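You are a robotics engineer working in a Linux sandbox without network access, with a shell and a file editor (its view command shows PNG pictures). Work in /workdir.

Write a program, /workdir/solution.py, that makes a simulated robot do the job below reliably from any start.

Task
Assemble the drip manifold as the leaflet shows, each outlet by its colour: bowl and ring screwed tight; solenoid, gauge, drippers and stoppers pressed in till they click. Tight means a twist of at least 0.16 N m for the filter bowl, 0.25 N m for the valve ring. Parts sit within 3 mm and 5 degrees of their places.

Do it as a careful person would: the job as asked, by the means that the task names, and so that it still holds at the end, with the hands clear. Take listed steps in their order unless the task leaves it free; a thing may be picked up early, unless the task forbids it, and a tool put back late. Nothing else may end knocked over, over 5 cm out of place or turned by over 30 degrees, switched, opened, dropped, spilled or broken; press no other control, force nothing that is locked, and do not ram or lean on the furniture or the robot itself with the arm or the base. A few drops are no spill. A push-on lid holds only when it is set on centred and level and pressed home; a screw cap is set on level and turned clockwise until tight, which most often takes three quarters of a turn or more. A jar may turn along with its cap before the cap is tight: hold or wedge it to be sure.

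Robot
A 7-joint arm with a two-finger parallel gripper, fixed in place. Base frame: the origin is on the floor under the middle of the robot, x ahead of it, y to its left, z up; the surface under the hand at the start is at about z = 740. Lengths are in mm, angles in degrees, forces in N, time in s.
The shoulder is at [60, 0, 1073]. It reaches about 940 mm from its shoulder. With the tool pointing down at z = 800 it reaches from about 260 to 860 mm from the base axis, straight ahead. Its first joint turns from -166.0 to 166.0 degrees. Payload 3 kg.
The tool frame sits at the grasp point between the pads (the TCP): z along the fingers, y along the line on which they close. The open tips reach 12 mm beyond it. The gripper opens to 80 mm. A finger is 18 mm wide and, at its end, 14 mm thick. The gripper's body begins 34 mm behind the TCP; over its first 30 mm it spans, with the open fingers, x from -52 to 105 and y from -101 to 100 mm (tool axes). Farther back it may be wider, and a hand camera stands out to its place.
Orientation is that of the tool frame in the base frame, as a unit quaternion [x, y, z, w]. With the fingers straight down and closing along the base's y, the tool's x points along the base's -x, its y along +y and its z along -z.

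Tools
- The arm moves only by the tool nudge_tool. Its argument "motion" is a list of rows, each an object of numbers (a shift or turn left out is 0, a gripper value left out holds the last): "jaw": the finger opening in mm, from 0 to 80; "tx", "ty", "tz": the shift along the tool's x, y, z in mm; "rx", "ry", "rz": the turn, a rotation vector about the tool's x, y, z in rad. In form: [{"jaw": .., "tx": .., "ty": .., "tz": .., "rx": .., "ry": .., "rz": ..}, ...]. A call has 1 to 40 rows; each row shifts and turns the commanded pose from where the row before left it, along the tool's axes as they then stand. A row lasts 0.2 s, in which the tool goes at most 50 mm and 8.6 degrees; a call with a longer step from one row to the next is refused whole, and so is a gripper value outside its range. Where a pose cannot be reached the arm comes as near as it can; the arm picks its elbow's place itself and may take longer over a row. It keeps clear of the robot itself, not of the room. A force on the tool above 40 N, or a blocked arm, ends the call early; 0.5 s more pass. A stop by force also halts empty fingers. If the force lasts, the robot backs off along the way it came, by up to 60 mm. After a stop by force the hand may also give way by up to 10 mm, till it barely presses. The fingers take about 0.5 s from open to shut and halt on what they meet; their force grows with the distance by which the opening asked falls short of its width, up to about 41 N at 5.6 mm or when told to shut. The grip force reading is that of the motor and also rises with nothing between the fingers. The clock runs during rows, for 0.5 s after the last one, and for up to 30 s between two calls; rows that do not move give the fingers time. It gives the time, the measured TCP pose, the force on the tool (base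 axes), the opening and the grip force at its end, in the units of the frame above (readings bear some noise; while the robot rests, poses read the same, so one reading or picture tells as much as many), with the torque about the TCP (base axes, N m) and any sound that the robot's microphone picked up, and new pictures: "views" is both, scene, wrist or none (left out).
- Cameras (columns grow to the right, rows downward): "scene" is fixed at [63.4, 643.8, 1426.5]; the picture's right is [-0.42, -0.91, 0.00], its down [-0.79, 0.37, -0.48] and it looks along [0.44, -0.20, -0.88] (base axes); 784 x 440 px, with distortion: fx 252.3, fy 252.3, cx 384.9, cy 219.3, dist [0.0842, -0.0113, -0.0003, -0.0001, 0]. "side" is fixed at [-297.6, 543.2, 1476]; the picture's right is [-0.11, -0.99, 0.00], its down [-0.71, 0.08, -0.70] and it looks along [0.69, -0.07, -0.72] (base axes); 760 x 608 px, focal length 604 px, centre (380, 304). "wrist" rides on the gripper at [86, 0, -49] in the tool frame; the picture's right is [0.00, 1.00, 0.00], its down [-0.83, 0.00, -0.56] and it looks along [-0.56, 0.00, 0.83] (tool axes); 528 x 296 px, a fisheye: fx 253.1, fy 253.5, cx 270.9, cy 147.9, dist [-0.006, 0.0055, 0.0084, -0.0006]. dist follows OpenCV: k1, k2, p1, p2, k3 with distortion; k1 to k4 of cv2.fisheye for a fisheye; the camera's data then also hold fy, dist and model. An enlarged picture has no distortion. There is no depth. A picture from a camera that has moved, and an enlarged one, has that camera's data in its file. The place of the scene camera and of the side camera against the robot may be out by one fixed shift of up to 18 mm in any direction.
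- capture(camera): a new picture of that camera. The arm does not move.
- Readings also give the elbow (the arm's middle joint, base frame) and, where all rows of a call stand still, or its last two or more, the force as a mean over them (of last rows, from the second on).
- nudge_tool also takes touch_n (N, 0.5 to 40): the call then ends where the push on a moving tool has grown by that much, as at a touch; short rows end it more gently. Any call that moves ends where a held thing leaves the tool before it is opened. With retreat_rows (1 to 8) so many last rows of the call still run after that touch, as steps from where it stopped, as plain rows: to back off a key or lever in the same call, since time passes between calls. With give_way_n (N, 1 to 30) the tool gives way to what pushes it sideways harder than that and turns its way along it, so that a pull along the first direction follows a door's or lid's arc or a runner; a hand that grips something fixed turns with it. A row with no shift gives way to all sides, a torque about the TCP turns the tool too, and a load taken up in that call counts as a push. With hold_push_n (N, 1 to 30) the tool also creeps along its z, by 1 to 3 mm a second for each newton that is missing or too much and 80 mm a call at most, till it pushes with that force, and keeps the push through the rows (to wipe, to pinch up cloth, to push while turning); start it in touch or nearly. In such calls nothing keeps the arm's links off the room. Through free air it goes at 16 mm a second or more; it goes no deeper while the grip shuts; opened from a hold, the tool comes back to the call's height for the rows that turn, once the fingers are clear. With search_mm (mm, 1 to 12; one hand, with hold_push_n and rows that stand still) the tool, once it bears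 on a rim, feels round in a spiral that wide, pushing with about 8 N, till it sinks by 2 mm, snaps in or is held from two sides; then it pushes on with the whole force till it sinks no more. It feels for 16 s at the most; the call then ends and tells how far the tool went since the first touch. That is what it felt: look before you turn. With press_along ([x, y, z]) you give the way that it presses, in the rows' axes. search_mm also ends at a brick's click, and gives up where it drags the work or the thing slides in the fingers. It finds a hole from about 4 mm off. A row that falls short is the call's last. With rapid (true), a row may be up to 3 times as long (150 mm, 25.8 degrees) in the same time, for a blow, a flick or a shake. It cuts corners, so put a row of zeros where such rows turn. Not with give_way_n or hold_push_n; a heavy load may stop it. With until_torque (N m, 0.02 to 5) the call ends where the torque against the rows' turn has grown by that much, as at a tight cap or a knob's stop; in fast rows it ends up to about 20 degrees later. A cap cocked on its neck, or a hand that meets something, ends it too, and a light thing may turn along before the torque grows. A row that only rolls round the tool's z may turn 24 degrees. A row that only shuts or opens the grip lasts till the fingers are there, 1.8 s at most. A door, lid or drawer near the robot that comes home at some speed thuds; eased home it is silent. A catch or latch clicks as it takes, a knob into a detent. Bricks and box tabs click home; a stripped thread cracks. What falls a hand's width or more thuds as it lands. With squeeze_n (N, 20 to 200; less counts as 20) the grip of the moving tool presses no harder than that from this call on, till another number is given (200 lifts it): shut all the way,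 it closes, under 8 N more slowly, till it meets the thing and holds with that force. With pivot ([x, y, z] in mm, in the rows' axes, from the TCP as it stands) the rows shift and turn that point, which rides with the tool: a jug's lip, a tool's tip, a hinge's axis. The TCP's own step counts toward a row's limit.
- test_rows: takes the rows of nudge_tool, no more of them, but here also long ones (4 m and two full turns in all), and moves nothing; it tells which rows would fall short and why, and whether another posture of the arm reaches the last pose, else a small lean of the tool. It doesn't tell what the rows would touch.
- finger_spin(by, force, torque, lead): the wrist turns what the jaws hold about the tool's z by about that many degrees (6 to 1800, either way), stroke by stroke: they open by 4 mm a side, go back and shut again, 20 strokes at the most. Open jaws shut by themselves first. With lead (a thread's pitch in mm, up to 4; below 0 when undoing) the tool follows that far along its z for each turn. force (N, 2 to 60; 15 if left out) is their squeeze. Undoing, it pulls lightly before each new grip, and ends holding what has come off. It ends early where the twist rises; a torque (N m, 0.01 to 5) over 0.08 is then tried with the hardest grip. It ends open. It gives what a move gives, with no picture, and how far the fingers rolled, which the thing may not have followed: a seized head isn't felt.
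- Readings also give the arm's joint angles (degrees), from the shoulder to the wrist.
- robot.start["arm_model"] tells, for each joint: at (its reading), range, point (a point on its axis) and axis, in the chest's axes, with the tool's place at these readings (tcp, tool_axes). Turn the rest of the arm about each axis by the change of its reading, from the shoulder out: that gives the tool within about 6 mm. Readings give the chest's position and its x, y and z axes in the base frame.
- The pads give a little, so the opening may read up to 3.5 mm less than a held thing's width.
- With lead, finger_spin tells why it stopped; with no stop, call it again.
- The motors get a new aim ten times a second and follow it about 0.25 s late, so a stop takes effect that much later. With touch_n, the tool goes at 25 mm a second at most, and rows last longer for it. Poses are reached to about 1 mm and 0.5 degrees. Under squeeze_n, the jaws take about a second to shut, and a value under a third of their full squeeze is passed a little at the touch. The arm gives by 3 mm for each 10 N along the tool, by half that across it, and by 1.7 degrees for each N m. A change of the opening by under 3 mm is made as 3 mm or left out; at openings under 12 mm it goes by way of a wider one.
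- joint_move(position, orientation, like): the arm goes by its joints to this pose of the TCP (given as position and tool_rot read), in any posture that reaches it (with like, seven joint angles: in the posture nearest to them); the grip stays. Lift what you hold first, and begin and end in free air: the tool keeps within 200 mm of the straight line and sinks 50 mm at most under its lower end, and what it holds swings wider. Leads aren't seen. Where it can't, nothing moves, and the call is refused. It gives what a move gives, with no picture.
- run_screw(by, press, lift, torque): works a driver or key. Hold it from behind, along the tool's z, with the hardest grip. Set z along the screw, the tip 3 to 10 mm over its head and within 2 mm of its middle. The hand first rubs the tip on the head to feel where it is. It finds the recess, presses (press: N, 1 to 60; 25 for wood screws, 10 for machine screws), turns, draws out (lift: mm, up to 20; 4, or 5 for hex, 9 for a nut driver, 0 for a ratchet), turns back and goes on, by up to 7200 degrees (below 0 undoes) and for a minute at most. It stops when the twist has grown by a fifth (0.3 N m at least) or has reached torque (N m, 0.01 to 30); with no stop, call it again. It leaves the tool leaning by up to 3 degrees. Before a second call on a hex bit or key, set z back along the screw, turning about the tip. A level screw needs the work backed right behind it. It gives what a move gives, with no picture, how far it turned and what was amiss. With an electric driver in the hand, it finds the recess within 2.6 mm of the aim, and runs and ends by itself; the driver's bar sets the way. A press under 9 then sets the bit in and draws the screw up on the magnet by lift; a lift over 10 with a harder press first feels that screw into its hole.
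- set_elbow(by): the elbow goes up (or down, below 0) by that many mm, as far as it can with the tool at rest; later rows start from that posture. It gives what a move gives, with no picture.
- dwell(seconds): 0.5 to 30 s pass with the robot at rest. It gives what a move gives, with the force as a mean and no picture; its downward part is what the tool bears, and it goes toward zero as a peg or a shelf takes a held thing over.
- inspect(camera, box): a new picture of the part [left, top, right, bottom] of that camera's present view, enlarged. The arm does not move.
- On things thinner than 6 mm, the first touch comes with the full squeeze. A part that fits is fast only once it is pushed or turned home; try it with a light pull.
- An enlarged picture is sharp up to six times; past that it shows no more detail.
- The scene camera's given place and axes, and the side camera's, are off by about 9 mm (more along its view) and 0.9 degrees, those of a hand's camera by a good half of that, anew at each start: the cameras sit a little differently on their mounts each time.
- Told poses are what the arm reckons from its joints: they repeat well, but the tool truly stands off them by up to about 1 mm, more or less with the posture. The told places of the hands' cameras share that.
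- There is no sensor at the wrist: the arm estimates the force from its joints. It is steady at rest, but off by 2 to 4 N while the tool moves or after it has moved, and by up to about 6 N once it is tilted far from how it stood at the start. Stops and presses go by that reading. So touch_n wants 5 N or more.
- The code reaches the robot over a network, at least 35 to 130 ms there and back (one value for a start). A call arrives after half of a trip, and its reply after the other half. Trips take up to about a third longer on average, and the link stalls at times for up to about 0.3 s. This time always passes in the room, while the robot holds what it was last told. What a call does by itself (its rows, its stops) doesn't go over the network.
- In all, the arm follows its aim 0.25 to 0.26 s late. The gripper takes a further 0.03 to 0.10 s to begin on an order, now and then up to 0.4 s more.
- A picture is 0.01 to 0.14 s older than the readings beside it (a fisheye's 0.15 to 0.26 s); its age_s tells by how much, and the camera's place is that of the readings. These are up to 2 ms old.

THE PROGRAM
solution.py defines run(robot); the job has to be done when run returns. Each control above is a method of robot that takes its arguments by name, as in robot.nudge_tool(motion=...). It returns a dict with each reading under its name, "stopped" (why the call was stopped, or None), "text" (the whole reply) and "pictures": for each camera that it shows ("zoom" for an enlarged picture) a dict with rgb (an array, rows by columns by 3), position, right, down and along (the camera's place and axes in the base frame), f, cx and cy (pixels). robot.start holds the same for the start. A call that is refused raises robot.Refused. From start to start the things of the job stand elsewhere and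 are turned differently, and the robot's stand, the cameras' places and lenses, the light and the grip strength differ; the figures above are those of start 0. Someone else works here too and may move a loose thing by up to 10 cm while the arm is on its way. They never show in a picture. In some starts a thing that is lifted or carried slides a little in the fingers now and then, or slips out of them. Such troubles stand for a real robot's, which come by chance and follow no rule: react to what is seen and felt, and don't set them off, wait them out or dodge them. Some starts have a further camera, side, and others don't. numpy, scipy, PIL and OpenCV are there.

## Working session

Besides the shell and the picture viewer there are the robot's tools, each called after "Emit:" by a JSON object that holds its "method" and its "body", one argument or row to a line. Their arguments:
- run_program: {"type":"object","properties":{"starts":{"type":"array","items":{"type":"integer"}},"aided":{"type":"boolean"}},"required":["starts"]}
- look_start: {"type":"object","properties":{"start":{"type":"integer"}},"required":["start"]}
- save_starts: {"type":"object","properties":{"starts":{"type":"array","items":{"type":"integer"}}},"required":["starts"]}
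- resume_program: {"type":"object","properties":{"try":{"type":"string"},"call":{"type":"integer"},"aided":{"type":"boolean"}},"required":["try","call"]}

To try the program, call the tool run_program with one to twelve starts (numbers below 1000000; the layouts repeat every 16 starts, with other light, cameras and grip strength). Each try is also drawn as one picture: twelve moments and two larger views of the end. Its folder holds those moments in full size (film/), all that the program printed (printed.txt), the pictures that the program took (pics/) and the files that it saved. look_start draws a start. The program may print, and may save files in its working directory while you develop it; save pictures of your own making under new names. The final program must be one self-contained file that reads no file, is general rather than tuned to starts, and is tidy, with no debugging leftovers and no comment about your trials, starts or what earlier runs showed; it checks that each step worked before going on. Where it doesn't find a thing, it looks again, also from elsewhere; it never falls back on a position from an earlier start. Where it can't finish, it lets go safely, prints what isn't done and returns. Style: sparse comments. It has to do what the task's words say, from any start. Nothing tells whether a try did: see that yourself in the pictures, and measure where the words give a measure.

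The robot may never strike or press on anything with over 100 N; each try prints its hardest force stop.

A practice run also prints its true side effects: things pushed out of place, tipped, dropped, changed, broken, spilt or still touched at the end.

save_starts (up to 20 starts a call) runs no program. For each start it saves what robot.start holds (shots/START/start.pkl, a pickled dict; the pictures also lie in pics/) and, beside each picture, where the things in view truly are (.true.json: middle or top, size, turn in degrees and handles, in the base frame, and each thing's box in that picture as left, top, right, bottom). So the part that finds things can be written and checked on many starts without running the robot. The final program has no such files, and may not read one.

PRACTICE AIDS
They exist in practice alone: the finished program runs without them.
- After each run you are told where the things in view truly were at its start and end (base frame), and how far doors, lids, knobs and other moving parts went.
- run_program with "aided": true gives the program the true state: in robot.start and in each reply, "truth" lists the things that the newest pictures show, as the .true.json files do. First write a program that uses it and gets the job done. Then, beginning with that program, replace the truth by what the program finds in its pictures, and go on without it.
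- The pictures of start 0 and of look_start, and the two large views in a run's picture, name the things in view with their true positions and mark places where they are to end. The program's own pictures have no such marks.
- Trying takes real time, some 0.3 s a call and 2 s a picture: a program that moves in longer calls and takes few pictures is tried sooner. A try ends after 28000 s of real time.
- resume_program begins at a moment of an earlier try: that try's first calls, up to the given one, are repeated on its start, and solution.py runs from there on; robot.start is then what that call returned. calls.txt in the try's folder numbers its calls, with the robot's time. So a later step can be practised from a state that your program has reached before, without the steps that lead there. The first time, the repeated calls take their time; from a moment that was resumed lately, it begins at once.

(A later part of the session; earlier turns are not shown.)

```bash
cd /workdir/dev && cat p3_arm.py p4a_manifold.py p4b_parts.py
```

```text
# ---------------------------------------------------------------- the robot's body

def prism(outline, y0, y1):
    return np.array([(x, y, z) for x, z in outline for y in (y0, y1)], float)


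HAND_BODY = [
    prism([(-19, -34), (19, -34), (32, -92), (32, -104), (-32, -104), (-32, -92)], -103, 103),
    prism([(94, -48), (109, -69), (88, -83), (74, -61)], -13, 13),
    prism([(80, -62), (86, -72), (30, -98), (27, -86)], -6, 6),
    prism([(-29, -44), (-52, -44), (-52, -88), (-29, -88)], -23, 23),
    np.vstack([circle(8) * 50 + [0, 0, -100], circle(8) * 54 + [0, 0, -295]]),
    prism([(-38, -105), (38, -105), (38, -145), (-38, -145)], -92, 92),
]


def fingers(opening):
    half = opening / 2
    pad = prism([(-9, -6), (9, -6), (9, 9.5), (6.5, 12), (-6.5, 12), (-9, 9.5)], half, half + 14.3)
    bend = [(9.5, -5.5), (14.3, -5.5), (25.5, -22), (25.5, -34), (10, -34), (10, -22)]
    crank = np.array([(x, half + y, z) for y, z in bend for x in (-10.5, 10.5)])
    return [piece * [1, side, 1] for piece in (pad, crank) for side in (1, -1)]


class Solid:
    """Convex pieces in the tool frame."""

    def __init__(self, pieces):
        self.corners = np.vstack(pieces)
        faces = [np.unique(ConvexHull(p).equations.round(5), axis=0) for p in pieces]
        self.faces = np.vstack(faces).astype(np.float32)
        self.first = np.cumsum([0] + [len(f) for f in faces[:-1]])

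    def gap(self, position, rot, points):
        if not len(points):
            return np.inf
        local = ((points - position) @ rot).astype(np.float32)
        outside = self.faces[:, :3] @ local.T + self.faces[:, 3:]
        return float(np.maximum.reduceat(outside, self.first, axis=0).min())

    def lowest(self, position, rot):
        return position[2] + float((self.corners @ rot[2]).min())


class Kinematics:
    def __init__(self, start):
        model = start["arm_model"]
        chest, axes = np.array(start["chest position"]), np.array(start["chest axes"])
        self.zero = np.radians(model["at"])
        self.low, self.high = np.radians(model["range"]).T
        self.points = np.array(model["point"]) @ axes + chest
        self.axes = unit(np.array(model["axis"]) @ axes)
        self.tcp = np.array(start["position"], float)
        self.tool = Rotation.from_quat(start["tool_rot"]).as_matrix()
        self.shoulder = self.points[1]
        self.skews = np.cross(np.eye(3), self.axes[:, None])

    def forward(self, q):
        rot, shift = np.tile(np.eye(3), (len(q), 1, 1)), np.zeros((len(q), 3))
        points, axes = [], []
        for i, skew in enumerate(self.skews):
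            points.append(rot @ self.points[i] + shift)
            axes.append(rot @ self.axes[i])
            a = (q[:, i] - self.zero[i])[:, None, None]
            rot = rot @ (np.eye(3) + np.sin(a) * skew + (1 - np.cos(a)) * (skew @ skew))
            shift = points[-1] - rot @ self.points[i]
        return rot @ self.tcp + shift, rot @ self.tool, np.stack(points, 1), np.stack(axes, 1)

    def solve(self, positions, rots, seeds, rounds=40):
        """Joint angles for a batch of poses, and which of the poses they reach."""
        q = np.array(seeds, float)
        spare = np.radians(3)
        for step in range(rounds + 1):
            at, rot, points, axes = self.forward(q)
            error = np.hstack([(positions - at) / 300, turn_vector(rots @ rot.transpose(0, 2, 1))])
            if step == rounds:
                return q, np.linalg.norm(error, axis=1) < 0.003
            jac = np.concatenate([np.cross(axes, at[:, None] - points) / 300, axes], 2)
            inverse = jac @ np.linalg.inv(jac.transpose(0, 2, 1) @ jac + 4e-4 * np.eye(6))
            ease = 0.25 * (np.exp((self.low - q) / 0.25) - np.exp((q - self.high) / 0.25))
            ease[:, 2] -= 0.1 * q[:, 2]
            ease *= step < rounds - 8
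            error -= np.einsum("nji,nj->ni", jac, ease)
            move = np.einsum("nji,ni->nj", inverse, error) + ease
            move *= 0.4 / np.maximum(np.abs(move).max(1, keepdims=True), 0.4)
            q = np.clip(q + move, self.low + spare, self.high - spare)

    def strain(self, q):
        """How awkward postures are: near joint limits, stretched out, or with the elbow swung."""
        room = np.degrees(np.minimum(q - self.low, self.high - q))
        d = np.degrees(q)
        return (np.exp(-(room - 3) / 9).sum(1) * 4 + np.exp(-(d[:, 3] - 27) / 10) * 3
                + (d[:, 2] / 60) ** 2 + (d[:, 4] / 120) ** 2)

    def postures(self, positions, rots):
        """The easiest posture for each pose and its strain, which is infinite out of reach."""
        starts = [(0, 0, 60, 0), (0, 0, 60, -150), (0, 0, 60, 90), (0, 70, 40, -60), (0, -70, 40, 0),
                  (25, -70, 40, -170), (-25, 70, 40, -170)]
        out = positions - self.shoulder
        seeds = np.array([[[np.degrees(np.arctan2(o[1], o[0])) - q3, 25, q3, 100, q5, q6, q7]
                           for o in out] for q3, q5, q6, q7 in starts]).reshape(-1, 7)
        count = len(starts)
        q, reached = self.solve(np.tile(positions, (count, 1)), np.tile(rots, (count, 1, 1)), np.radians(seeds))
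        strain = np.where(reached & (q[:, 3] > np.radians(27)), self.strain(q), np.inf).reshape(count, -1)
        best, each = strain.argmin(0), np.arange(len(positions))
        return q.reshape(count, -1, 7)[best, each], strain[best, each]


# ---------------------------------------------------------------- seeing the manifold

def warmth(image):
    return np.log((image[..., 0] + 4) / (image[..., 2] + 4))


def square(count, cell):
    steps = np.arange(-count, count + 1) * cell
    return np.dstack([*np.meshgrid(steps, steps), np.zeros((len(steps),) * 2)])


def spot_manifold(view):
    """A rough frame of the manifold from its grey shape on the brown board, and a score."""
    warm = warmth(blur(view.image, 0.7))
    wood = np.percentile(warm[warm > np.median(warm)], 40)
    grey = np.clip((wood - 0.15 - warm) / 0.2, 0, 1) * (view.image.mean(2) > 60)
    cell = 5.0
    places = view.on_level(view.centre, TABLE + 52)[0] + square(160, cell)
    plan = view.warp(grey * (1 - view.hidden), places)
    best = (-1, None)
    for yaw in range(0, 360, 3):
        u, v, _ = np.moveaxis(square(44, cell) @ Frame(0, 0, yaw).axes - [110, 0, 0], 2, 0)
        block = np.maximum(np.abs(u) - 80, np.abs(v) - 36)
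        pipe = np.minimum.reduce([np.maximum(np.abs(u + 180) - 100, np.abs(v) - 12),
                                  np.hypot(u - VALVE.top[0], v) - 30, np.hypot(u - FILTER.top[0], v) - 22])
        edge = np.minimum(block, pipe)
        regions = [(block < 0, 0.5), (pipe < 0, 0.5), ((edge > 6) & (edge < 30), -1)]
        kernel = sum(weight * region / region.sum() for region, weight in regions)
        score = cv2.filter2D(plan, -1, kernel.astype(np.float32), borderType=cv2.BORDER_CONSTANT)
        at = np.unravel_index(score.argmax(), score.shape)
        if score[at] > best[0]:
            best = (float(score[at]), Frame(*(places[at] + 110 * heading(yaw))[:2], yaw))
    return best[1], best[0]


def rim_response(view, light, frame, port, count, cell):
    """How much there is of a rim with a dark inside, at each shift of the port by up to `count` cells."""
    pad = int((port.radius + 3) / cell)
    places = frame.world(port.top - 0.5 * UP + square(count + pad, cell))
    seen = view.warp(1 - view.hidden, places) > 0.9
    seen = cv2.erode(seen.astype(np.uint8), np.ones((5, 5), np.uint8))
    slope = np.array(np.gradient(blur(view.warp(light, places), max(0.6, 0.45 / cell)))[::-1]) / cell
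    slope *= seen / (np.linalg.norm(slope, axis=0) + 0.06)
    offsets = square(pad, cell)
    ring = np.exp(-((np.linalg.norm(offsets, axis=2) - port.radius - 0.5) / max(0.7, cell)) ** 2)
    kernels = np.moveaxis(unit(offsets), 2, 0) * ring / ring.sum()
    return sum(cv2.filter2D(s, -1, k.astype(np.float32)) for s, k in zip(slope, kernels))[pad:-pad, pad:-pad]


def match_ports(view, frame, ports, reach, swing):
    """Shifts `frame` by up to `reach` and turns it by up to `swing` till its ports fall on rims; with a score."""
    light = np.log(view.image.mean(2) + 10)
    cell = 0.5 if reach < 25 else 1.0
    middle = np.mean([port.top for port in ports], 0)
    levers = np.array([port.top - middle for port in ports]) * [1, 1, 0]
    count = int(reach / cell)
    spare = int(np.abs(levers).max() * np.radians(swing) / cell) + 2
    responses = [rim_response(view, light, frame, port, count + spare, cell) for port in ports]
    best = (-np.inf, None)
    for yaw in sorted(np.linspace(-swing, swing, 2 * spare - 3), key=abs):
        moves = np.round((levers @ Frame(0, 0, yaw).axes.T - levers) / cell).astype(int) + spare
        score = sum(r[j:j + 2 * count + 1, i:i + 2 * count + 1] for r, (i, j, _) in zip(responses, moves))
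        j, i = np.unravel_index(score.argmax(), score.shape)
        if score[j, i] - 0.01 * abs(yaw) > best[0]:
            best = (score[j, i] - 0.01 * abs(yaw), [(i - count) * cell, (j - count) * cell, yaw])
    return frame.nudged(best[1], middle), best[0]


def match_outlets(view, frame, reach, swing):
    """The outlets' frame in a view whose camera may stand nearer or farther than it is told to."""
    for heights, limits in ((np.arange(-21, 22, 3.5), (reach, swing)), (np.arange(-2.4, 2.5, 1.2), (3, 1.5))):
        tries = [match_ports(view, frame.nudged([0, 0, 0, dz]), OUTLETS, *limits) for dz in heights]
        frame = max(tries, key=lambda found: found[1])[0]
    return fit_rims(view, frame, OUTLETS, [3, 3, 3, 30])


def rim_edges(view, frame, ports, reach):
    """Finds both edges of the ports' chamfers within `reach` mm: own points, pixels and directions."""
    rim = circle(32)
    local = np.vstack([port.top - lip * UP + (port.radius + 1 - lip) * rim for port in ports for lip in (0, 1)])
    outward = np.tile(rim, (2 * len(ports), 1))
    pixels = view.project(frame.world(local))
    normal = unit(view.project(frame.world(local + 0.1 * np.cross(UP, outward))) - pixels)[:, ::-1] * [1, -1]
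    normal *= np.sign(np.sum((view.project(frame.world(local + 0.1 * outward)) - pixels) * normal, 1))[:, None]
    span = max(1.5, reach * view.scale(frame.world(local.mean(0))))
    offsets = np.linspace(-span, span, int(4 * span) + 1)
    profiles = view.sample(blur(view.image.mean(2), 0.8), pixels[:, None] + offsets[:, None] * normal[:, None])
    offset, strength, inner = peak(np.gradient(profiles, offsets, axis=1), offsets)
    facing = (unit(view.eye - frame.world(local)) @ frame.axes * (UP - outward)).sum(1) > 0.15
    good = inner & facing & (strength > 0.022 * profiles.mean(1)) & view.shows(pixels, span)
    return local[good], (pixels + offset[:, None] * normal)[good], normal[good]


def rim_misfit(view, frame, edges):
    local, pixels, normal = edges
    return np.sum((view.project(frame.world(local)) - pixels) * normal, 1)


def fit_rims(view, frame, ports, spread):
    """Refines `frame`, which may be off by `spread` (x, y, yaw, z), and counts the rim points that bear it out."""
    middle = np.mean([port.top for port in ports], 0)
    scale = view.scale(frame.world(middle))
    x = np.zeros(4)
    for reach in (0.7, 0.45, 0.45):
        edges = rim_edges(view, frame.nudged(x, middle), ports, reach)
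        if len(edges[0]) < 10:
            return frame, 0
        fit = least_squares(lambda d: np.r_[rim_misfit(view, frame.nudged(d, middle), edges) / scale, 0.3 * d / spread],
                            x, loss="soft_l1", f_scale=0.1)
        x = fit.x
    return frame.nudged(x, middle), int(np.sum(np.abs(fit.fun[:-4]) < 0.15))


def fit_mount(views, frame):
    """Fits the hand camera's seat and the manifold's frame to several views of the outlets."""
    found = [(view, *match_outlets(view, frame, 25, 4)) for view in views]
    edges = [(view, rim_edges(view, own, OUTLETS, 0.45)) for view, own, support in found if support > 120]
    if len(edges) < 3:
        raise Trouble("the outlets can't be made out")

    def misfit(x):
        sags = x[10:].reshape(-1, 3)
        rims = [rim_misfit(view.remount(x[4:10]), frame.nudged(x[:4] + [a, b, 0, c]), seen) / view.scale(frame.world(UP))
                for (view, seen), (a, b, c) in zip(edges, sags)]
        return np.concatenate(rims + [0.3 * x[3:] / np.r_[0.6, 5, 5, 5, 0.6, 0.6, 0.6, [0.35] * sags.size]])

    x = least_squares(misfit, np.zeros(10 + 3 * len(edges))).x
    fit = least_squares(misfit, x, loss="soft_l1", f_scale=0.3)
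    if np.median(np.abs(fit.fun)) > 0.15:
        raise Trouble("the views of the outlets disagree")
    return frame.nudged(fit.x[:4]), fit.x[4:10]


# ---------------------------------------------------------------- seeing the parts

def paint(view, part, shape, corner=(0, 0), zoom=1.0):
    """The part's picture as band numbers counted from 1, with the colours of these numbers."""
    kind = part.kind
    pixels = (view.project(part.rings(kind.profile, 20)) - corner) * zoom
    heights = kind.profile[:, 1]
    eye = (view.eye - part.foot) @ part.axis
    canvas = np.zeros(shape, np.uint8)
    for i in sorted(np.flatnonzero(np.diff(heights) > 0), key=lambda i: -abs(heights[i:i + 2].mean() - eye)):
        fill(canvas, pixels[i:i + 2], int(i) + 1)
    colours = [None] + kind.colours
    for radius, height, colour in kind.marks:
        if eye > height:
            fill(canvas, (view.project(part.rings(np.array([[radius, height]]), 20)) - corner) * zoom, len(colours))
            colours.append(colour)
    return canvas, colours


class Patch:
    """A cut-out of a view's colour maps round a part of some kind, to compare with painted parts."""

    def __init__(self, view, kind, point, cells=56):
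        self.view = view
        radius = np.hypot(kind.radius, kind.height / 2) * 1.35 + 4
        middle = view.project(point)
        rim = view.project(point + radius * circle(8)[:, :2] @ np.array(across(unit(point - view.eye))))
        half = np.abs(rim - middle).max()
        self.corner, self.zoom, self.shape = middle - half, cells / (2 * half), (cells, cells)
        steps = (np.arange(cells) + 0.5) / self.zoom
        self.pixels = (self.corner + np.dstack(np.meshgrid(steps, steps))).astype(np.float32)
        self.seen = self.cut(1 - view.hidden) > 0.5
        self.maps = {name: self.cut(view.colours[name]) * self.seen for name in kind.palette | {"white", "hole"}}
        self.own = np.maximum.reduce([self.maps[name] for name in kind.palette])

    def cut(self, image):
        return cv2.remap(image.astype(np.float32), self.pixels - 0.5, None, cv2.INTER_LINEAR)

    def paint(self, part):
        return paint(self.view, part, self.shape, self.corner, self.zoom)

    def visible(self, part):
        body = self.paint(part)[0] > 0
        return (body & self.seen).sum() / max(1, body.sum())

    def agreement(self, part):
        """Overlap of the painted part with its colours, from 0 to 1."""
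        canvas, colours = self.paint(part)
        body = canvas > 0
        hits, sizes = {}, {}
        for number in np.unique(canvas[body]):
            name = colours[number]
            if name in self.maps:
                band = (canvas == number) & self.seen
                hits[name] = hits.get(name, 0) + self.maps[name][band].sum()
                sizes[name] = sizes.get(name, 0) + band.sum()
        size = sum(sizes.values())
        if size < 12:
            return 0.0
        halo = cv2.dilate(body.astype(np.uint8), np.ones((11, 11), np.uint8)).astype(bool) & ~body
        weakest = min(hits[c] / sizes[c] for c in sizes if sizes[c] > 0.1 * size)
        hidden = 1 - (body & self.seen).sum() / body.sum()
        return float(sum(hits.values()) / (size + self.own[halo].sum()) * min(1, 0.4 + weakest) * (1 - 0.3 * hidden))


def recognise(view, pixel, kind, floor=TABLE, rests=None):
    """The resting poses of `kind` that explain the spot at `pixel`, the likeliest first."""
    found = []
    for tilt in rests or kind.rests:
        level = Part.resting(kind, np.zeros(2), tilt, 0, floor).middle[2]
        middle = view.on_level(pixel, level)[0]
        patch = Patch(view, kind, middle)

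        def scored(x):
            part = Part.resting(kind, x[:2], tilt, x[2], floor)
            part.score = patch.agreement(part) * (1 - 0.05 * kind.rests.index(tilt))
            return part

        def centred(yaw):
            canvas, colours = patch.paint(Part.resting(kind, middle, tilt, yaw, floor))
            shown = np.isin(canvas, [n for n, c in enumerate(colours) if c in patch.maps])
            return np.r_[(2 * middle - view.on_level(patch.pixels[shown].mean(0), level)[0])[:2], yaw]

        standing = tilt in (0, 180)
        starts = [(x, scored(x)) for x in map(centred, [0] if standing else range(0, 360, 24))]
        moves = np.kron(np.diag([1, 1, 4])[:2 if standing else 3], [[1], [-1]])
        for x, part in sorted(starts, key=lambda start: -start[1].score)[:3]:
            for step in (2.0, 2.0, 1.0, 1.0, 0.5):
                if part.score > 0.3:
                    for move in moves * step:
                        other = scored(x + move)
                        if other.score > part.score:
                            x, part = x + move, other
            part.sight = view.sight(part.middle)
            found.append(part)
    return sorted(found, key=lambda part: -part.score)


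def spots(view, kind, skip=0):
    """Middles of the patches of colour that are about as large as `kind`."""
    mask = (np.maximum.reduce([view.colours[c] for c in kind.palette]) > 0.45) & ((view.hidden | skip) == 0)
    gap = max(1, int(view.scale(view.on_level(view.centre, TABLE)[0])))
    mask = cv2.morphologyEx(mask.astype(np.uint8), cv2.MORPH_CLOSE, np.ones((2 * gap + 1,) * 2, np.uint8))
    small, large = sorted([np.pi * kind.radius ** 2, 1.4 * kind.radius * kind.height])
    found = []
    for outline in cv2.findContours(mask, cv2.RETR_EXTERNAL, cv2.CHAIN_APPROX_NONE)[0]:
        m = cv2.moments(outline)
        if m["m00"] > 8:
            pixel = np.array([m["m10"], m["m01"]]) / m["m00"] + 0.5
            area = (m["m00"] + len(outline) / 2) / view.scale(view.on_level(pixel, TABLE + 15)[0]) ** 2
            if 0.45 * small < area < 2.6 * large:
                found.append(pixel)
    return found


def contour(view, part):
    """Points on the part's visible outline, with outward directions and the colour inside."""
    kind = part.kind
    eye = view.eye - part.foot
    level = eye @ part.axis
    away = length(eye - level * part.axis)
    front = unit(eye - level * part.axis) if away > 1e-6 else across(part.axis)[0]
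    plane = np.array([front, np.cross(part.axis, front)])
    closed = np.vstack([[0, 0], kind.profile, [0, kind.height]])
    normals = unit(np.diff(closed, axis=0)[:, ::-1] * [1, -1])
    colours = [None] + kind.colours[:-1] + [None]
    points, outs, inside, outer = [], [], [], []

    def add(r, h, radial, out, colour, on_outline=True):
        points.append(part.foot + np.reshape(h, (-1, 1)) * part.axis + np.reshape(r, (-1, 1)) * radial)
        outs.append(np.broadcast_to(out, points[-1].shape))
        inside.extend([colour] * len(points[-1]))
        outer.extend([on_outline] * len(points[-1]))

    def rim(r, h, radial, hint, colour, on_outline=True):
        ray = part.foot + h * part.axis + r * radial - view.eye
        out = unit(np.cross(ray, np.cross(part.axis, radial)))
        out *= np.sign(np.sum(out * (hint[0] * radial + hint[1] * part.axis), 1))[:, None]
        add(r, h, radial, out, colour, on_outline)

    for i, (nr, nh) in enumerate(normals):
        (r0, h0), (r1, h1) = closed[i:i + 2]
        cosine = (r0 - nh * (level - h0) / nr) / max(away, 1e-6) if abs(nr) > 1e-6 else 2
        count = int((h1 - h0) / 1.0)
        if abs(cosine) < 1 and count:
            t = (np.arange(count) + 0.5) / count
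            for side in (1, -1):
                radial = np.array([cosine, side * np.sqrt(1 - cosine ** 2)]) @ plane
                add(r0 + t * (r1 - r0), h0 + t * (h1 - h0), radial, nr * radial + nh * part.axis, colours[i])
        if i:
            around = circle(max(8, int(2 * np.pi * r0)))[:, :2]
            facing = [n[0] * (away * around[:, 0] - r0) + n[1] * (level - h0) for n in normals[i - 1:i + 1]]
            edge = around[facing[0] * facing[1] < 0]
            colour = colours[i] if h1 > h0 else colours[i - 1]
            rim(r0, h0, edge @ plane, normals[i - 1] + normals[i], colour)
    for r, h, colour in kind.marks:
        if colour and level > h + 0.35 * away:
            around = circle(int(2 * np.pi * r))[:, :2]
            rim(r, h, around @ plane, (1, 0), colour, False)
    points, outs, inside, outer = np.vstack(points), np.vstack(outs), np.array(inside), np.array(outer)
    pixels = view.project(points)
    normal = unit(view.project(points + 0.05 * outs) - pixels)
    body = paint(view, part, view.hidden.shape)[0] > 0
    covered = view.sample(body.astype(np.float32), pixels + (1.5 + 0.35 * view.scale(part.middle)) * normal) > 0.3
    good = view.shows(pixels, 4) & ~(outer & covered)
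    return points[good], pixels[good], normal[good], inside[good]


def edge_offsets(view, pixels, normal, inside, span, coarse):
    """How far the picture's edges lie outside the model's, in pixels, and which of them count."""
    offsets = np.arange(-span, span + 0.01, 1.0 if coarse else 0.5)
    if coarse:
        width = max(2, int(span / 2))
        longer = np.arange(-width, len(offsets) + width) - span
        steps = np.zeros((len(pixels), len(offsets)))
        kernel = np.r_[np.linspace(0.3, 1, width), 0, -np.linspace(1, 0.3, width)] / (0.65 * width)
        for name in set(inside) - {"steel"}:
            own = inside == name
            profiles = view.sample(view.colours[name], pixels[own, None] + longer[:, None] * normal[own, None])
            steps[own] = np.lib.stride_tricks.sliding_window_view(profiles, len(kernel), axis=1) @ kernel
        offset, strength, inner = peak(steps, offsets)
        return offset, inner & (strength > 0.25)
    profiles = view.sample(np.sqrt(blur(view.image, 0.9) + 2), pixels[:, None] + offsets[:, None] * normal[:, None])
    change = np.gradient(profiles, axis=1)
    tint = change - profiles * (change.sum(2) / profiles.sum(2))[..., None]
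    offset, strength, inner = peak(np.linalg.norm(change, axis=2) + 2 * np.linalg.norm(tint, axis=2), offsets)
    return offset, inner & (strength > 0.07)


def fit_part(view, part, basis, spread, pivot, reach=3.0):
    """Fits a pose to the edges. `spread` is how far it may be off: along, and in degrees round, `basis`.

    The result's score is the share of its outline that lies on an edge.
    """
    x = np.zeros(6)
    spread = np.array(spread, float) * np.repeat([1, np.pi / 180], 3)
    scale = view.scale(part.middle)
    fitted = part
    stages = [(reach, True), (reach, True), (max(1.2, reach / 2), True), (1.0, True), (0.6, False), (0.45, False)]
    for span, coarse in stages:
        points, pixels, normal, inside = contour(view, fitted)
        if len(points) < 12:
            return Part(part.kind, part.foot, part.axis)
        offset, good = edge_offsets(view, pixels, normal, inside, max(2.0, span * scale), coarse)
        slope = np.stack([np.sum((view.project(points + 0.1 * b) - pixels) * normal, 1) / 0.1 for b in np.eye(3)], 1)
        jac = np.hstack([slope @ basis, np.cross(points - pivot - basis @ x[:3], slope) @ basis])[good] / scale
        misfit, step = offset[good] / scale, np.zeros(6)
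        for soft in np.geomspace(span, span / 4, 6):
            weight = 1 / (1 + ((misfit - jac @ step) / soft) ** 2) / (1.0 if coarse else 0.3)
            step = np.linalg.solve(jac.T * weight @ jac + np.diag(spread ** -2), jac.T * weight @ misfit - x / spread ** 2)
        x += step
        fitted = part.moved(basis @ x[:3], turn(basis @ x[3:]), pivot)
    fitted.score = float(np.sum(np.abs(misfit - jac @ step) < 0.3) / len(points))
    return fitted
```

```bash
cd /workdir/dev && cat p4c_bench.py p5_arm.py p6_plan.py
```

```text
# ---------------------------------------------------------------- seeing the leaflet and the racks

SHEET_LEAN = np.radians(30)
PLAN_DOTS = np.array([(160.8, 46.3) + 0.367 * outlet.top[:2] for outlet in OUTLETS])


def sheet(places):
    """From the leaflet's own coordinates (along and up the sheet) to its frame under the lower edge."""
    u, v = np.moveaxis(np.asarray(places, float)[..., :2], -1, 0)
    return np.stack([u, v * np.sin(SHEET_LEAN), 4 + v * np.cos(SHEET_LEAN)], -1)


def spot_leaflet(view, front):
    """The leaflet's frame, looked for behind the frame `front`, and a score."""
    warm = warmth(blur(view.image, 0.7))
    wood = np.percentile(warm[warm > np.median(warm)], 40)
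    paper = ramp(wood - warm, 0.15, 0.3) * ramp(view.image.mean(2) / np.median(view.image), 0.45, 0.7)
    sides = [(side * 210, v, side, 0) for side in (-1, 1) for v in range(10, 200, 15)]
    border = np.array(sides + [(u, 0, 0, -1) for u in range(-200, 201, 16)])

    def scores(changes, gap):
        frames = [front.nudged(change) for change in changes]
        rims = sheet([border[:, :2] - gap * border[:, 2:], border[:, :2] + gap * border[:, 2:]])
        pixels = view.project([frame.world(rims) for frame in frames])
        inner, outer = np.moveaxis(view.sample(blur(paper, max(0.5, gap / 6)), pixels), 1, 0)
        return ((inner - outer) * view.shows(pixels).all(1)).mean(1)

    best = np.zeros(3)
    for spans, count, gap in (((300, 150, 24), (31, 19, 9), 22), ((24, 18, 6), (9, 9, 9), 8), ((6, 5, 1.5), (7, 7, 7), 3)):
        changes = best + list(itertools.product(*[np.linspace(-s, s, n) for s, n in zip(spans, count)]))
        found = scores(changes, gap)
        best = changes[found.argmax()]
    return front.nudged(best), float(found.max())


def read_plan(view, leaflet):
    """The colour of each outlet in the leaflet's picture from above, or None if it can't be read."""
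    image = blur(view.image, view.scale(leaflet.world(sheet(PLAN_DOTS[0]))) * 0.6) + 3
    shifts = square(12, 0.5).reshape(-1, 1, 1, 3)[..., :2]
    dots, around = (view.sample(image, view.project(leaflet.world(sheet(PLAN_DOTS[:, None] + shifts + r * circle(8)[:, :2]))))
                    for r in (1.7, 5.2))
    contrast = np.log(dots.mean(2) / np.median(around, 2))
    contrast = contrast[contrast.mean((1, 2)).argmin()]
    if contrast.mean(1).max() > -0.25:
        return None
    tint = contrast - contrast.mean(1, keepdims=True)
    colours = [("red", "green", "blue")[t.argmax()] if t.max() > 0.13 else "black" for t in tint]
    return colours if all(colours.count(colour) == 2 for colour in FITTINGS) else None


def spot_racks(view):
    """Points on top of the wooden racks, which are told by their rows of holes."""
    dark = ((view.colours["shade"] < 0.66) & (view.hidden == 0)).astype(np.uint8)
    _, _, stats, middles = cv2.connectedComponentsWithStats(dark)
    holes = []
    for area, hole in zip(stats[1:, cv2.CC_STAT_AREA], view.on_level(middles[1:] + 0.5, TABLE + 18) if len(stats) > 1 else []):
        rim = view.project(hole + 12 * circle(12))
        if (view.sight(hole) > 0.25 and 18 < area / view.scale(hole) ** 2 < 170 and view.shows(rim, 2).all()
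                and (view.sample(view.colours["wood"] * view.colours["shade"], rim) > 0.8).all()):
            holes.append(hole)
    tops = [np.zeros((0, 3))]
    for a, b in itertools.combinations(holes, 2):
        for pitch, rim in ((42, 23), (58, 31)):
            if abs(length(b - a) - pitch) < 2.5:
                tops.append(Frame(*a[:2], bearing(b - a)).world(grid((-rim, pitch + rim), (-rim, rim), 18, 9)))
    return np.vstack(tops)


# ---------------------------------------------------------------- moving the arm

@dataclass
class Pose:
    position: np.ndarray
    rot: np.ndarray
    cost: float = 0.0
    joints: np.ndarray = None

    def raised(self, height):
        return Pose(self.position + height * UP, self.rot, self.cost, self.joints)

    def carry(self, part):
        """From the tool frame to the base frame."""
        return part.moved(self.position, self.rot)

    def relative(self, part):
        return part.moved(-self.position, self.rot.T, self.position)


def row(shift=(0, 0, 0), spin=(0, 0, 0)):
    return dict(zip(("tx", "ty", "tz", "rx", "ry", "rz"), map(float, (*shift, *spin))))


class Arm:
    def __init__(self, robot):
        self.robot = robot
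        self.kinematics = Kinematics(robot.start)
        self.mount, self.gain = np.zeros(6), np.ones(3)
        self.held = None
        self.clicks = 0
        self.read(robot.start)
        self.lens = dict(robot.start["pictures"]["wrist"])
        camera = View(self.lens)
        self.eye, self.eye_axes = (camera.eye - self.position) @ self.rot, self.rot.T @ camera.axes

    def read(self, reply):
        self.reply = reply
        self.position = np.array(reply["position"], float)
        self.rot = Rotation.from_quat(reply["tool_rot"]).as_matrix()
        self.joints = np.radians(reply["joint angles"])
        self.force = np.array(reply.get("mean force", reply["contact_force"]), float)
        self.opening = reply["gripper_width"]
        self.clicks += "click" in reply["text"]
        return reply["stopped"]

    @property
    def pose(self):
        return Pose(self.position, self.rot, joints=self.joints)

    def call(self, control, **arguments):
        try:
            return self.read(getattr(self.robot, control)(**arguments))
        except self.robot.Refused as refusal:
            raise Trouble(f"the robot refused a move: {refusal}") from None

    def nudge(self, rows, **options):
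        """Runs the rows and tells why they were stopped, if they were."""
        for first in range(0, len(rows), 40):
            stopped = self.call("nudge_tool", motion=rows[first:first + 40], **options)
            if stopped:
                return stopped
        return None

    def line(self, pose, step=40.0, rest=0, **options):
        shift, spin = pose.position - self.position, turn_vector(self.rot.T @ pose.rot)
        count = int(max(length(shift) / step, np.degrees(length(spin)) / 7.5)) + 1
        rows = [row(shift @ self.rot @ turn(spin * i / count) / count, spin / count) for i in range(count)]
        return self.nudge(rows + [row()] * rest, **options)

    def glide(self, pose, step=40.0, rest=0):
        stopped = self.line(pose, step, rest)
        if stopped or length(self.position - pose.position) > 8:
            raise Trouble(f"the hand didn't get there: {stopped}")

    def descend(self, pose):
        """Comes straight down in shrinking steps, each of which corrects the one before."""
        for height, step in ((18, 35), (6, 12), (0, 6)):
            if self.position[2] > pose.position[2] + height + 1:
                self.glide(pose.raised(height), step)
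        for _ in range(2):
            if length(self.position - pose.position) > 0.6:
                self.glide(pose)

    def swing(self, pose):
        stopped = self.call("joint_move", position=pose.position.tolist(), like=np.degrees(pose.joints).tolist(),
                            orientation=Rotation.from_matrix(pose.rot).as_quat().tolist())
        if stopped or length(self.position - pose.position) > 8:
            raise Trouble(f"the arm didn't get there: {stopped}")

    def jaws(self, opening, **options):
        self.nudge([{"jaw": float(np.clip(opening, 0, 80))}], **options)

    def camera(self, pose):
        """The hand camera as it would stand at that pose, with no fresh picture."""
        right, down, along = (pose.rot @ self.eye_axes).T
        place = {"position": pose.position + pose.rot @ self.eye, "right": right, "down": down, "along": along}
        return View(self.lens | place, self.mount)

    def picture(self, point=None, size=None):
        """A view from the hand: all of it, or `size` mm round `point`."""
        if point is None:
            picture = self.robot.capture(camera="wrist")["pictures"]["wrist"]
        else:
            camera = self.camera(self.pose)
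            limit = np.array([camera.width, camera.height])
            half = np.clip(size / 2 * camera.scale(point), 24, camera.height / 2 - 2)
            middle = np.clip(camera.project(point), half + 1, limit - half - 1)
            box = np.round([*(middle - half), *(middle + half)]).astype(int).tolist()
            picture = self.robot.inspect(camera="wrist", box=box)["pictures"]["zoom"]
        view = View(picture, self.mount, self.gain)
        view.hide(fingers(self.opening), self.pose)
        return view


# ---------------------------------------------------------------- the bench and where the hand fits

def stub(radius, height, foot, axis=UP):
    return Part(Kind("", [(radius, 0), (radius, height)], ()), np.array(foot, float), np.array(axis, float)).skin


MANIFOLD_SKIN = np.vstack([
    grid((-310, 90), (-55, 55), 15, 8), grid((-80, 80), (-36, 36), 55, 5), stub(15, 245, (-325, 0, 35), (1, 0, 0)),
    stub(22, 40, FILTER.at(22)), stub(17, 8, FILTER.at(62)), stub(30.5, 30, VALVE.at(27)), stub(25, 11, VALVE.at(57)),
    stub(10, 15, GAUGE_PORT.at(47)), *[stub(8.5, 10, outlet.at(56)) for outlet in OUTLETS]])


MANIFOLD_HULLS = [grid((-82, 82), (-38, 38), z, 200) for z in (15, 67)], [
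    grid((-327, -80), (-17, 17), z, 300) for z in (15, 64)], [
    circle(12) * 33 + VALVE.at(z) for z in (15, 70)], [circle(12) * 25 + FILTER.at(z) for z in (15, 72)]


class Bench:
    """What is known of the things on the bench."""

    def __init__(self):
        self.frame = self.leaflet = None
        self.racks = np.zeros((0, 3))
        self.loose = []
        self.fitted = []

    def placed(self, part):
        """From the manifold's frame to the base frame."""
        return part.moved(self.frame.world(np.zeros(3)), self.frame.axes)

    def obstacles(self, without=None):
        parts = [part for part in self.loose if part is not without] + [self.placed(part) for part in self.fitted]
        stand = np.vstack([sheet(grid((-215, 215), (-5, 302), 0, 14)), grid((-215, 215), (0, 195), 6, 20),
                           grid((-800, 800), (0, 400), 0, 30)[:, [0, 2, 1]] + [0, 230, 0]])
        return np.vstack([self.frame.world(MANIFOLD_SKIN), self.leaflet.world(stand), self.racks]
                         + [part.skin for part in parts])

    def mask(self, view):
        """Hides the manifold and the leaflet in the view."""
        for hull in MANIFOLD_HULLS:
            fill(view.hidden, view.project(self.frame.world(np.vstack(hull))), 1)
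        for part in self.fitted:
            fill(view.hidden, view.project(self.placed(part).rings(part.kind.profile + [2, 0], 12)), 1)
        for u, v in itertools.product(range(-214, 200, 107), range(-4, 300, 102)):
            corners = self.leaflet.world(sheet(grid((u, u + 107), (v, v + 102), 0, 60)))
            if ((corners - view.eye) @ view.axes[:, 2]).min() > 0:
                fill(view.hidden, view.project(corners), 1)
        return view

    def notice(self, view):
        """Brings the list of loose parts up to date with a view."""
        kept, settled = [], np.zeros_like(view.hidden)
        for part in self.loose:
            sight = view.sight(part.middle)
            patch = Patch(view, part.kind, part.middle) if sight > 0.2 and view.shows(view.project(part.middle)) else None
            if patch is None or patch.visible(part) < 0.85 or patch.agreement(part) > min(0.5, 0.7 * part.score):
                kept.append(part)
                if patch and sight < 1.2 * part.sight:
                    fill(settled, view.project(part.rings(part.kind.profile + [2, 0], 12)), 1)
        found = [recognise(view, pixel, kind)[0] for kind in KINDS for pixel in spots(view, kind, settled)
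                 if view.sight(view.on_level(pixel, TABLE)[0]) > 0.2]
        self.loose = []
        for part in sorted(kept + [part for part in found if part.score > 0.5], key=lambda p: -p.score * p.sight ** 0.3):
            if not any(length((part.middle - other.middle)[:2]) < 0.8 * (part.kind.radius + other.kind.radius) + 3
                       for other in self.loose):
                self.loose.append(part)


def hand(opening, held=None):
    load = [] if held is None else [held.rings(held.kind.profile, 10).reshape(-1, 3)]
    return Solid(HAND_BODY + fingers(opening) + load)


def near(points, position, reach=340):
    return points[np.linalg.norm(points - position, axis=1) < reach]


class Planner:
    def __init__(self, arm, bench):
        self.arm, self.bench, self.kinematics = arm, bench, arm.kinematics

    def workable(self, poses, solid, points, margin, rise=0.0):
        """Those of the poses that the arm reaches with the hand clear, also `rise` higher; easiest first."""
        clear = []
        for pose in poses:
            if solid.lowest(pose.position, pose.rot) > self.bench.frame.z + min(margin, 1.0):
                around = near(points, pose.position)
                gap = solid.gap(pose.position, pose.rot, around)
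                if gap > margin and all(solid.gap(pose.position + h * UP, pose.rot, around) > margin
                                        for h in np.arange(15, min(rise, 50), 15)):
                    clear.append(Pose(pose.position, pose.rot, pose.cost + 3 * np.exp((margin - gap) / 4)))
        if not clear:
            return []
        positions, rots = np.array([p.position for p in clear]), np.array([p.rot for p in clear])
        joints, strain = self.kinematics.postures(positions, rots)
        higher, reached = self.kinematics.solve(positions + rise * UP, rots, joints, 12)
        for pose, q, cost in zip(clear, higher, np.where(reached, strain, np.inf)):
            pose.joints, pose.cost = q, pose.cost + cost + 0.1 * np.abs(q - self.arm.joints).max()
        return sorted((pose for pose in clear if np.isfinite(pose.cost)), key=lambda pose: pose.cost)

    def outlooks(self, point, distances, pitches=(30, 15, 0, -15), yaws=range(0, 360, 30)):
        """Poses from which the hand camera looks at `point`, steeply and from near if it can."""
        gaze = self.arm.eye_axes[:, 2]
        poses = [Pose(point - rot @ (self.arm.eye + distance * gaze), rot, 0.6 * i + 0.5 * k)
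                 for i, pitch in enumerate(pitches) for rot in (attitude(yaw, pitch) for yaw in yaws)
                 for k, distance in enumerate(distances)]
        return self.workable(poses, hand(80, self.arm.held), self.bench.obstacles(), 25)

    def lifted(self, pose, height):
        joints, reached = self.kinematics.solve((pose.position + height * UP)[None], pose.rot[None], pose.joints[None], 16)
        return Pose(pose.position + height * UP, pose.rot, joints=joints[0]) if reached[0] else None

    def legs(self, start, end, solid, points):
        """The stops of a move by the joints, or None where that would come too near to something."""
        share = np.linspace(0, 1, int(np.abs(end.joints - start.joints).max() / 0.06) + 6)[:, None]
        joints = start.joints + share * (end.joints - start.joints)
        positions, rots = self.kinematics.forward(joints)[:2]
        gaps = [min(solid.gap(p, r, near(points, p)), solid.lowest(p, r) - TABLE) for p, r in zip(positions, rots)]
        if min(gaps) < min(25, gaps[0] - 3, gaps[-1] - 3):
            return None
        astray = np.linalg.norm(positions - start.position - share * (end.position - start.position), axis=1).max()
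        if astray < 120 and positions[:, 2].min() > min(start.position[2], end.position[2]) - 30:
            return [end]
        return [Pose(positions[i], rots[i], joints=joints[i]) for i in (len(share) // 3, 2 * len(share) // 3)] + [end]

    def travel(self, goal):
        """Takes the hand to `goal`, no higher over the things on the way than it has to."""
        solid = hand(self.arm.opening, self.arm.held)
        points = self.bench.obstacles()[::2]
        heights = (0, 35, 70, 120, 180, 260)
        starts = {h: self.lifted(self.arm.pose, h) for h in heights}
        ends = {h: self.lifted(goal, h) for h in heights}
        for up, down in sorted(itertools.product(heights, heights), key=lambda h: sum(h) + 0.5 * max(h)):
            stops = starts[up] and ends[down] and self.legs(starts[up], ends[down], solid, points)
            if stops:
                if up:
                    self.arm.glide(starts[up])
                for stop in stops:
                    self.arm.swing(stop)
                if down:
                    self.arm.glide(goal, rest=1)
                else:
                    self.arm.nudge([row()])
                return
        raise Trouble("no clear way was found")
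```

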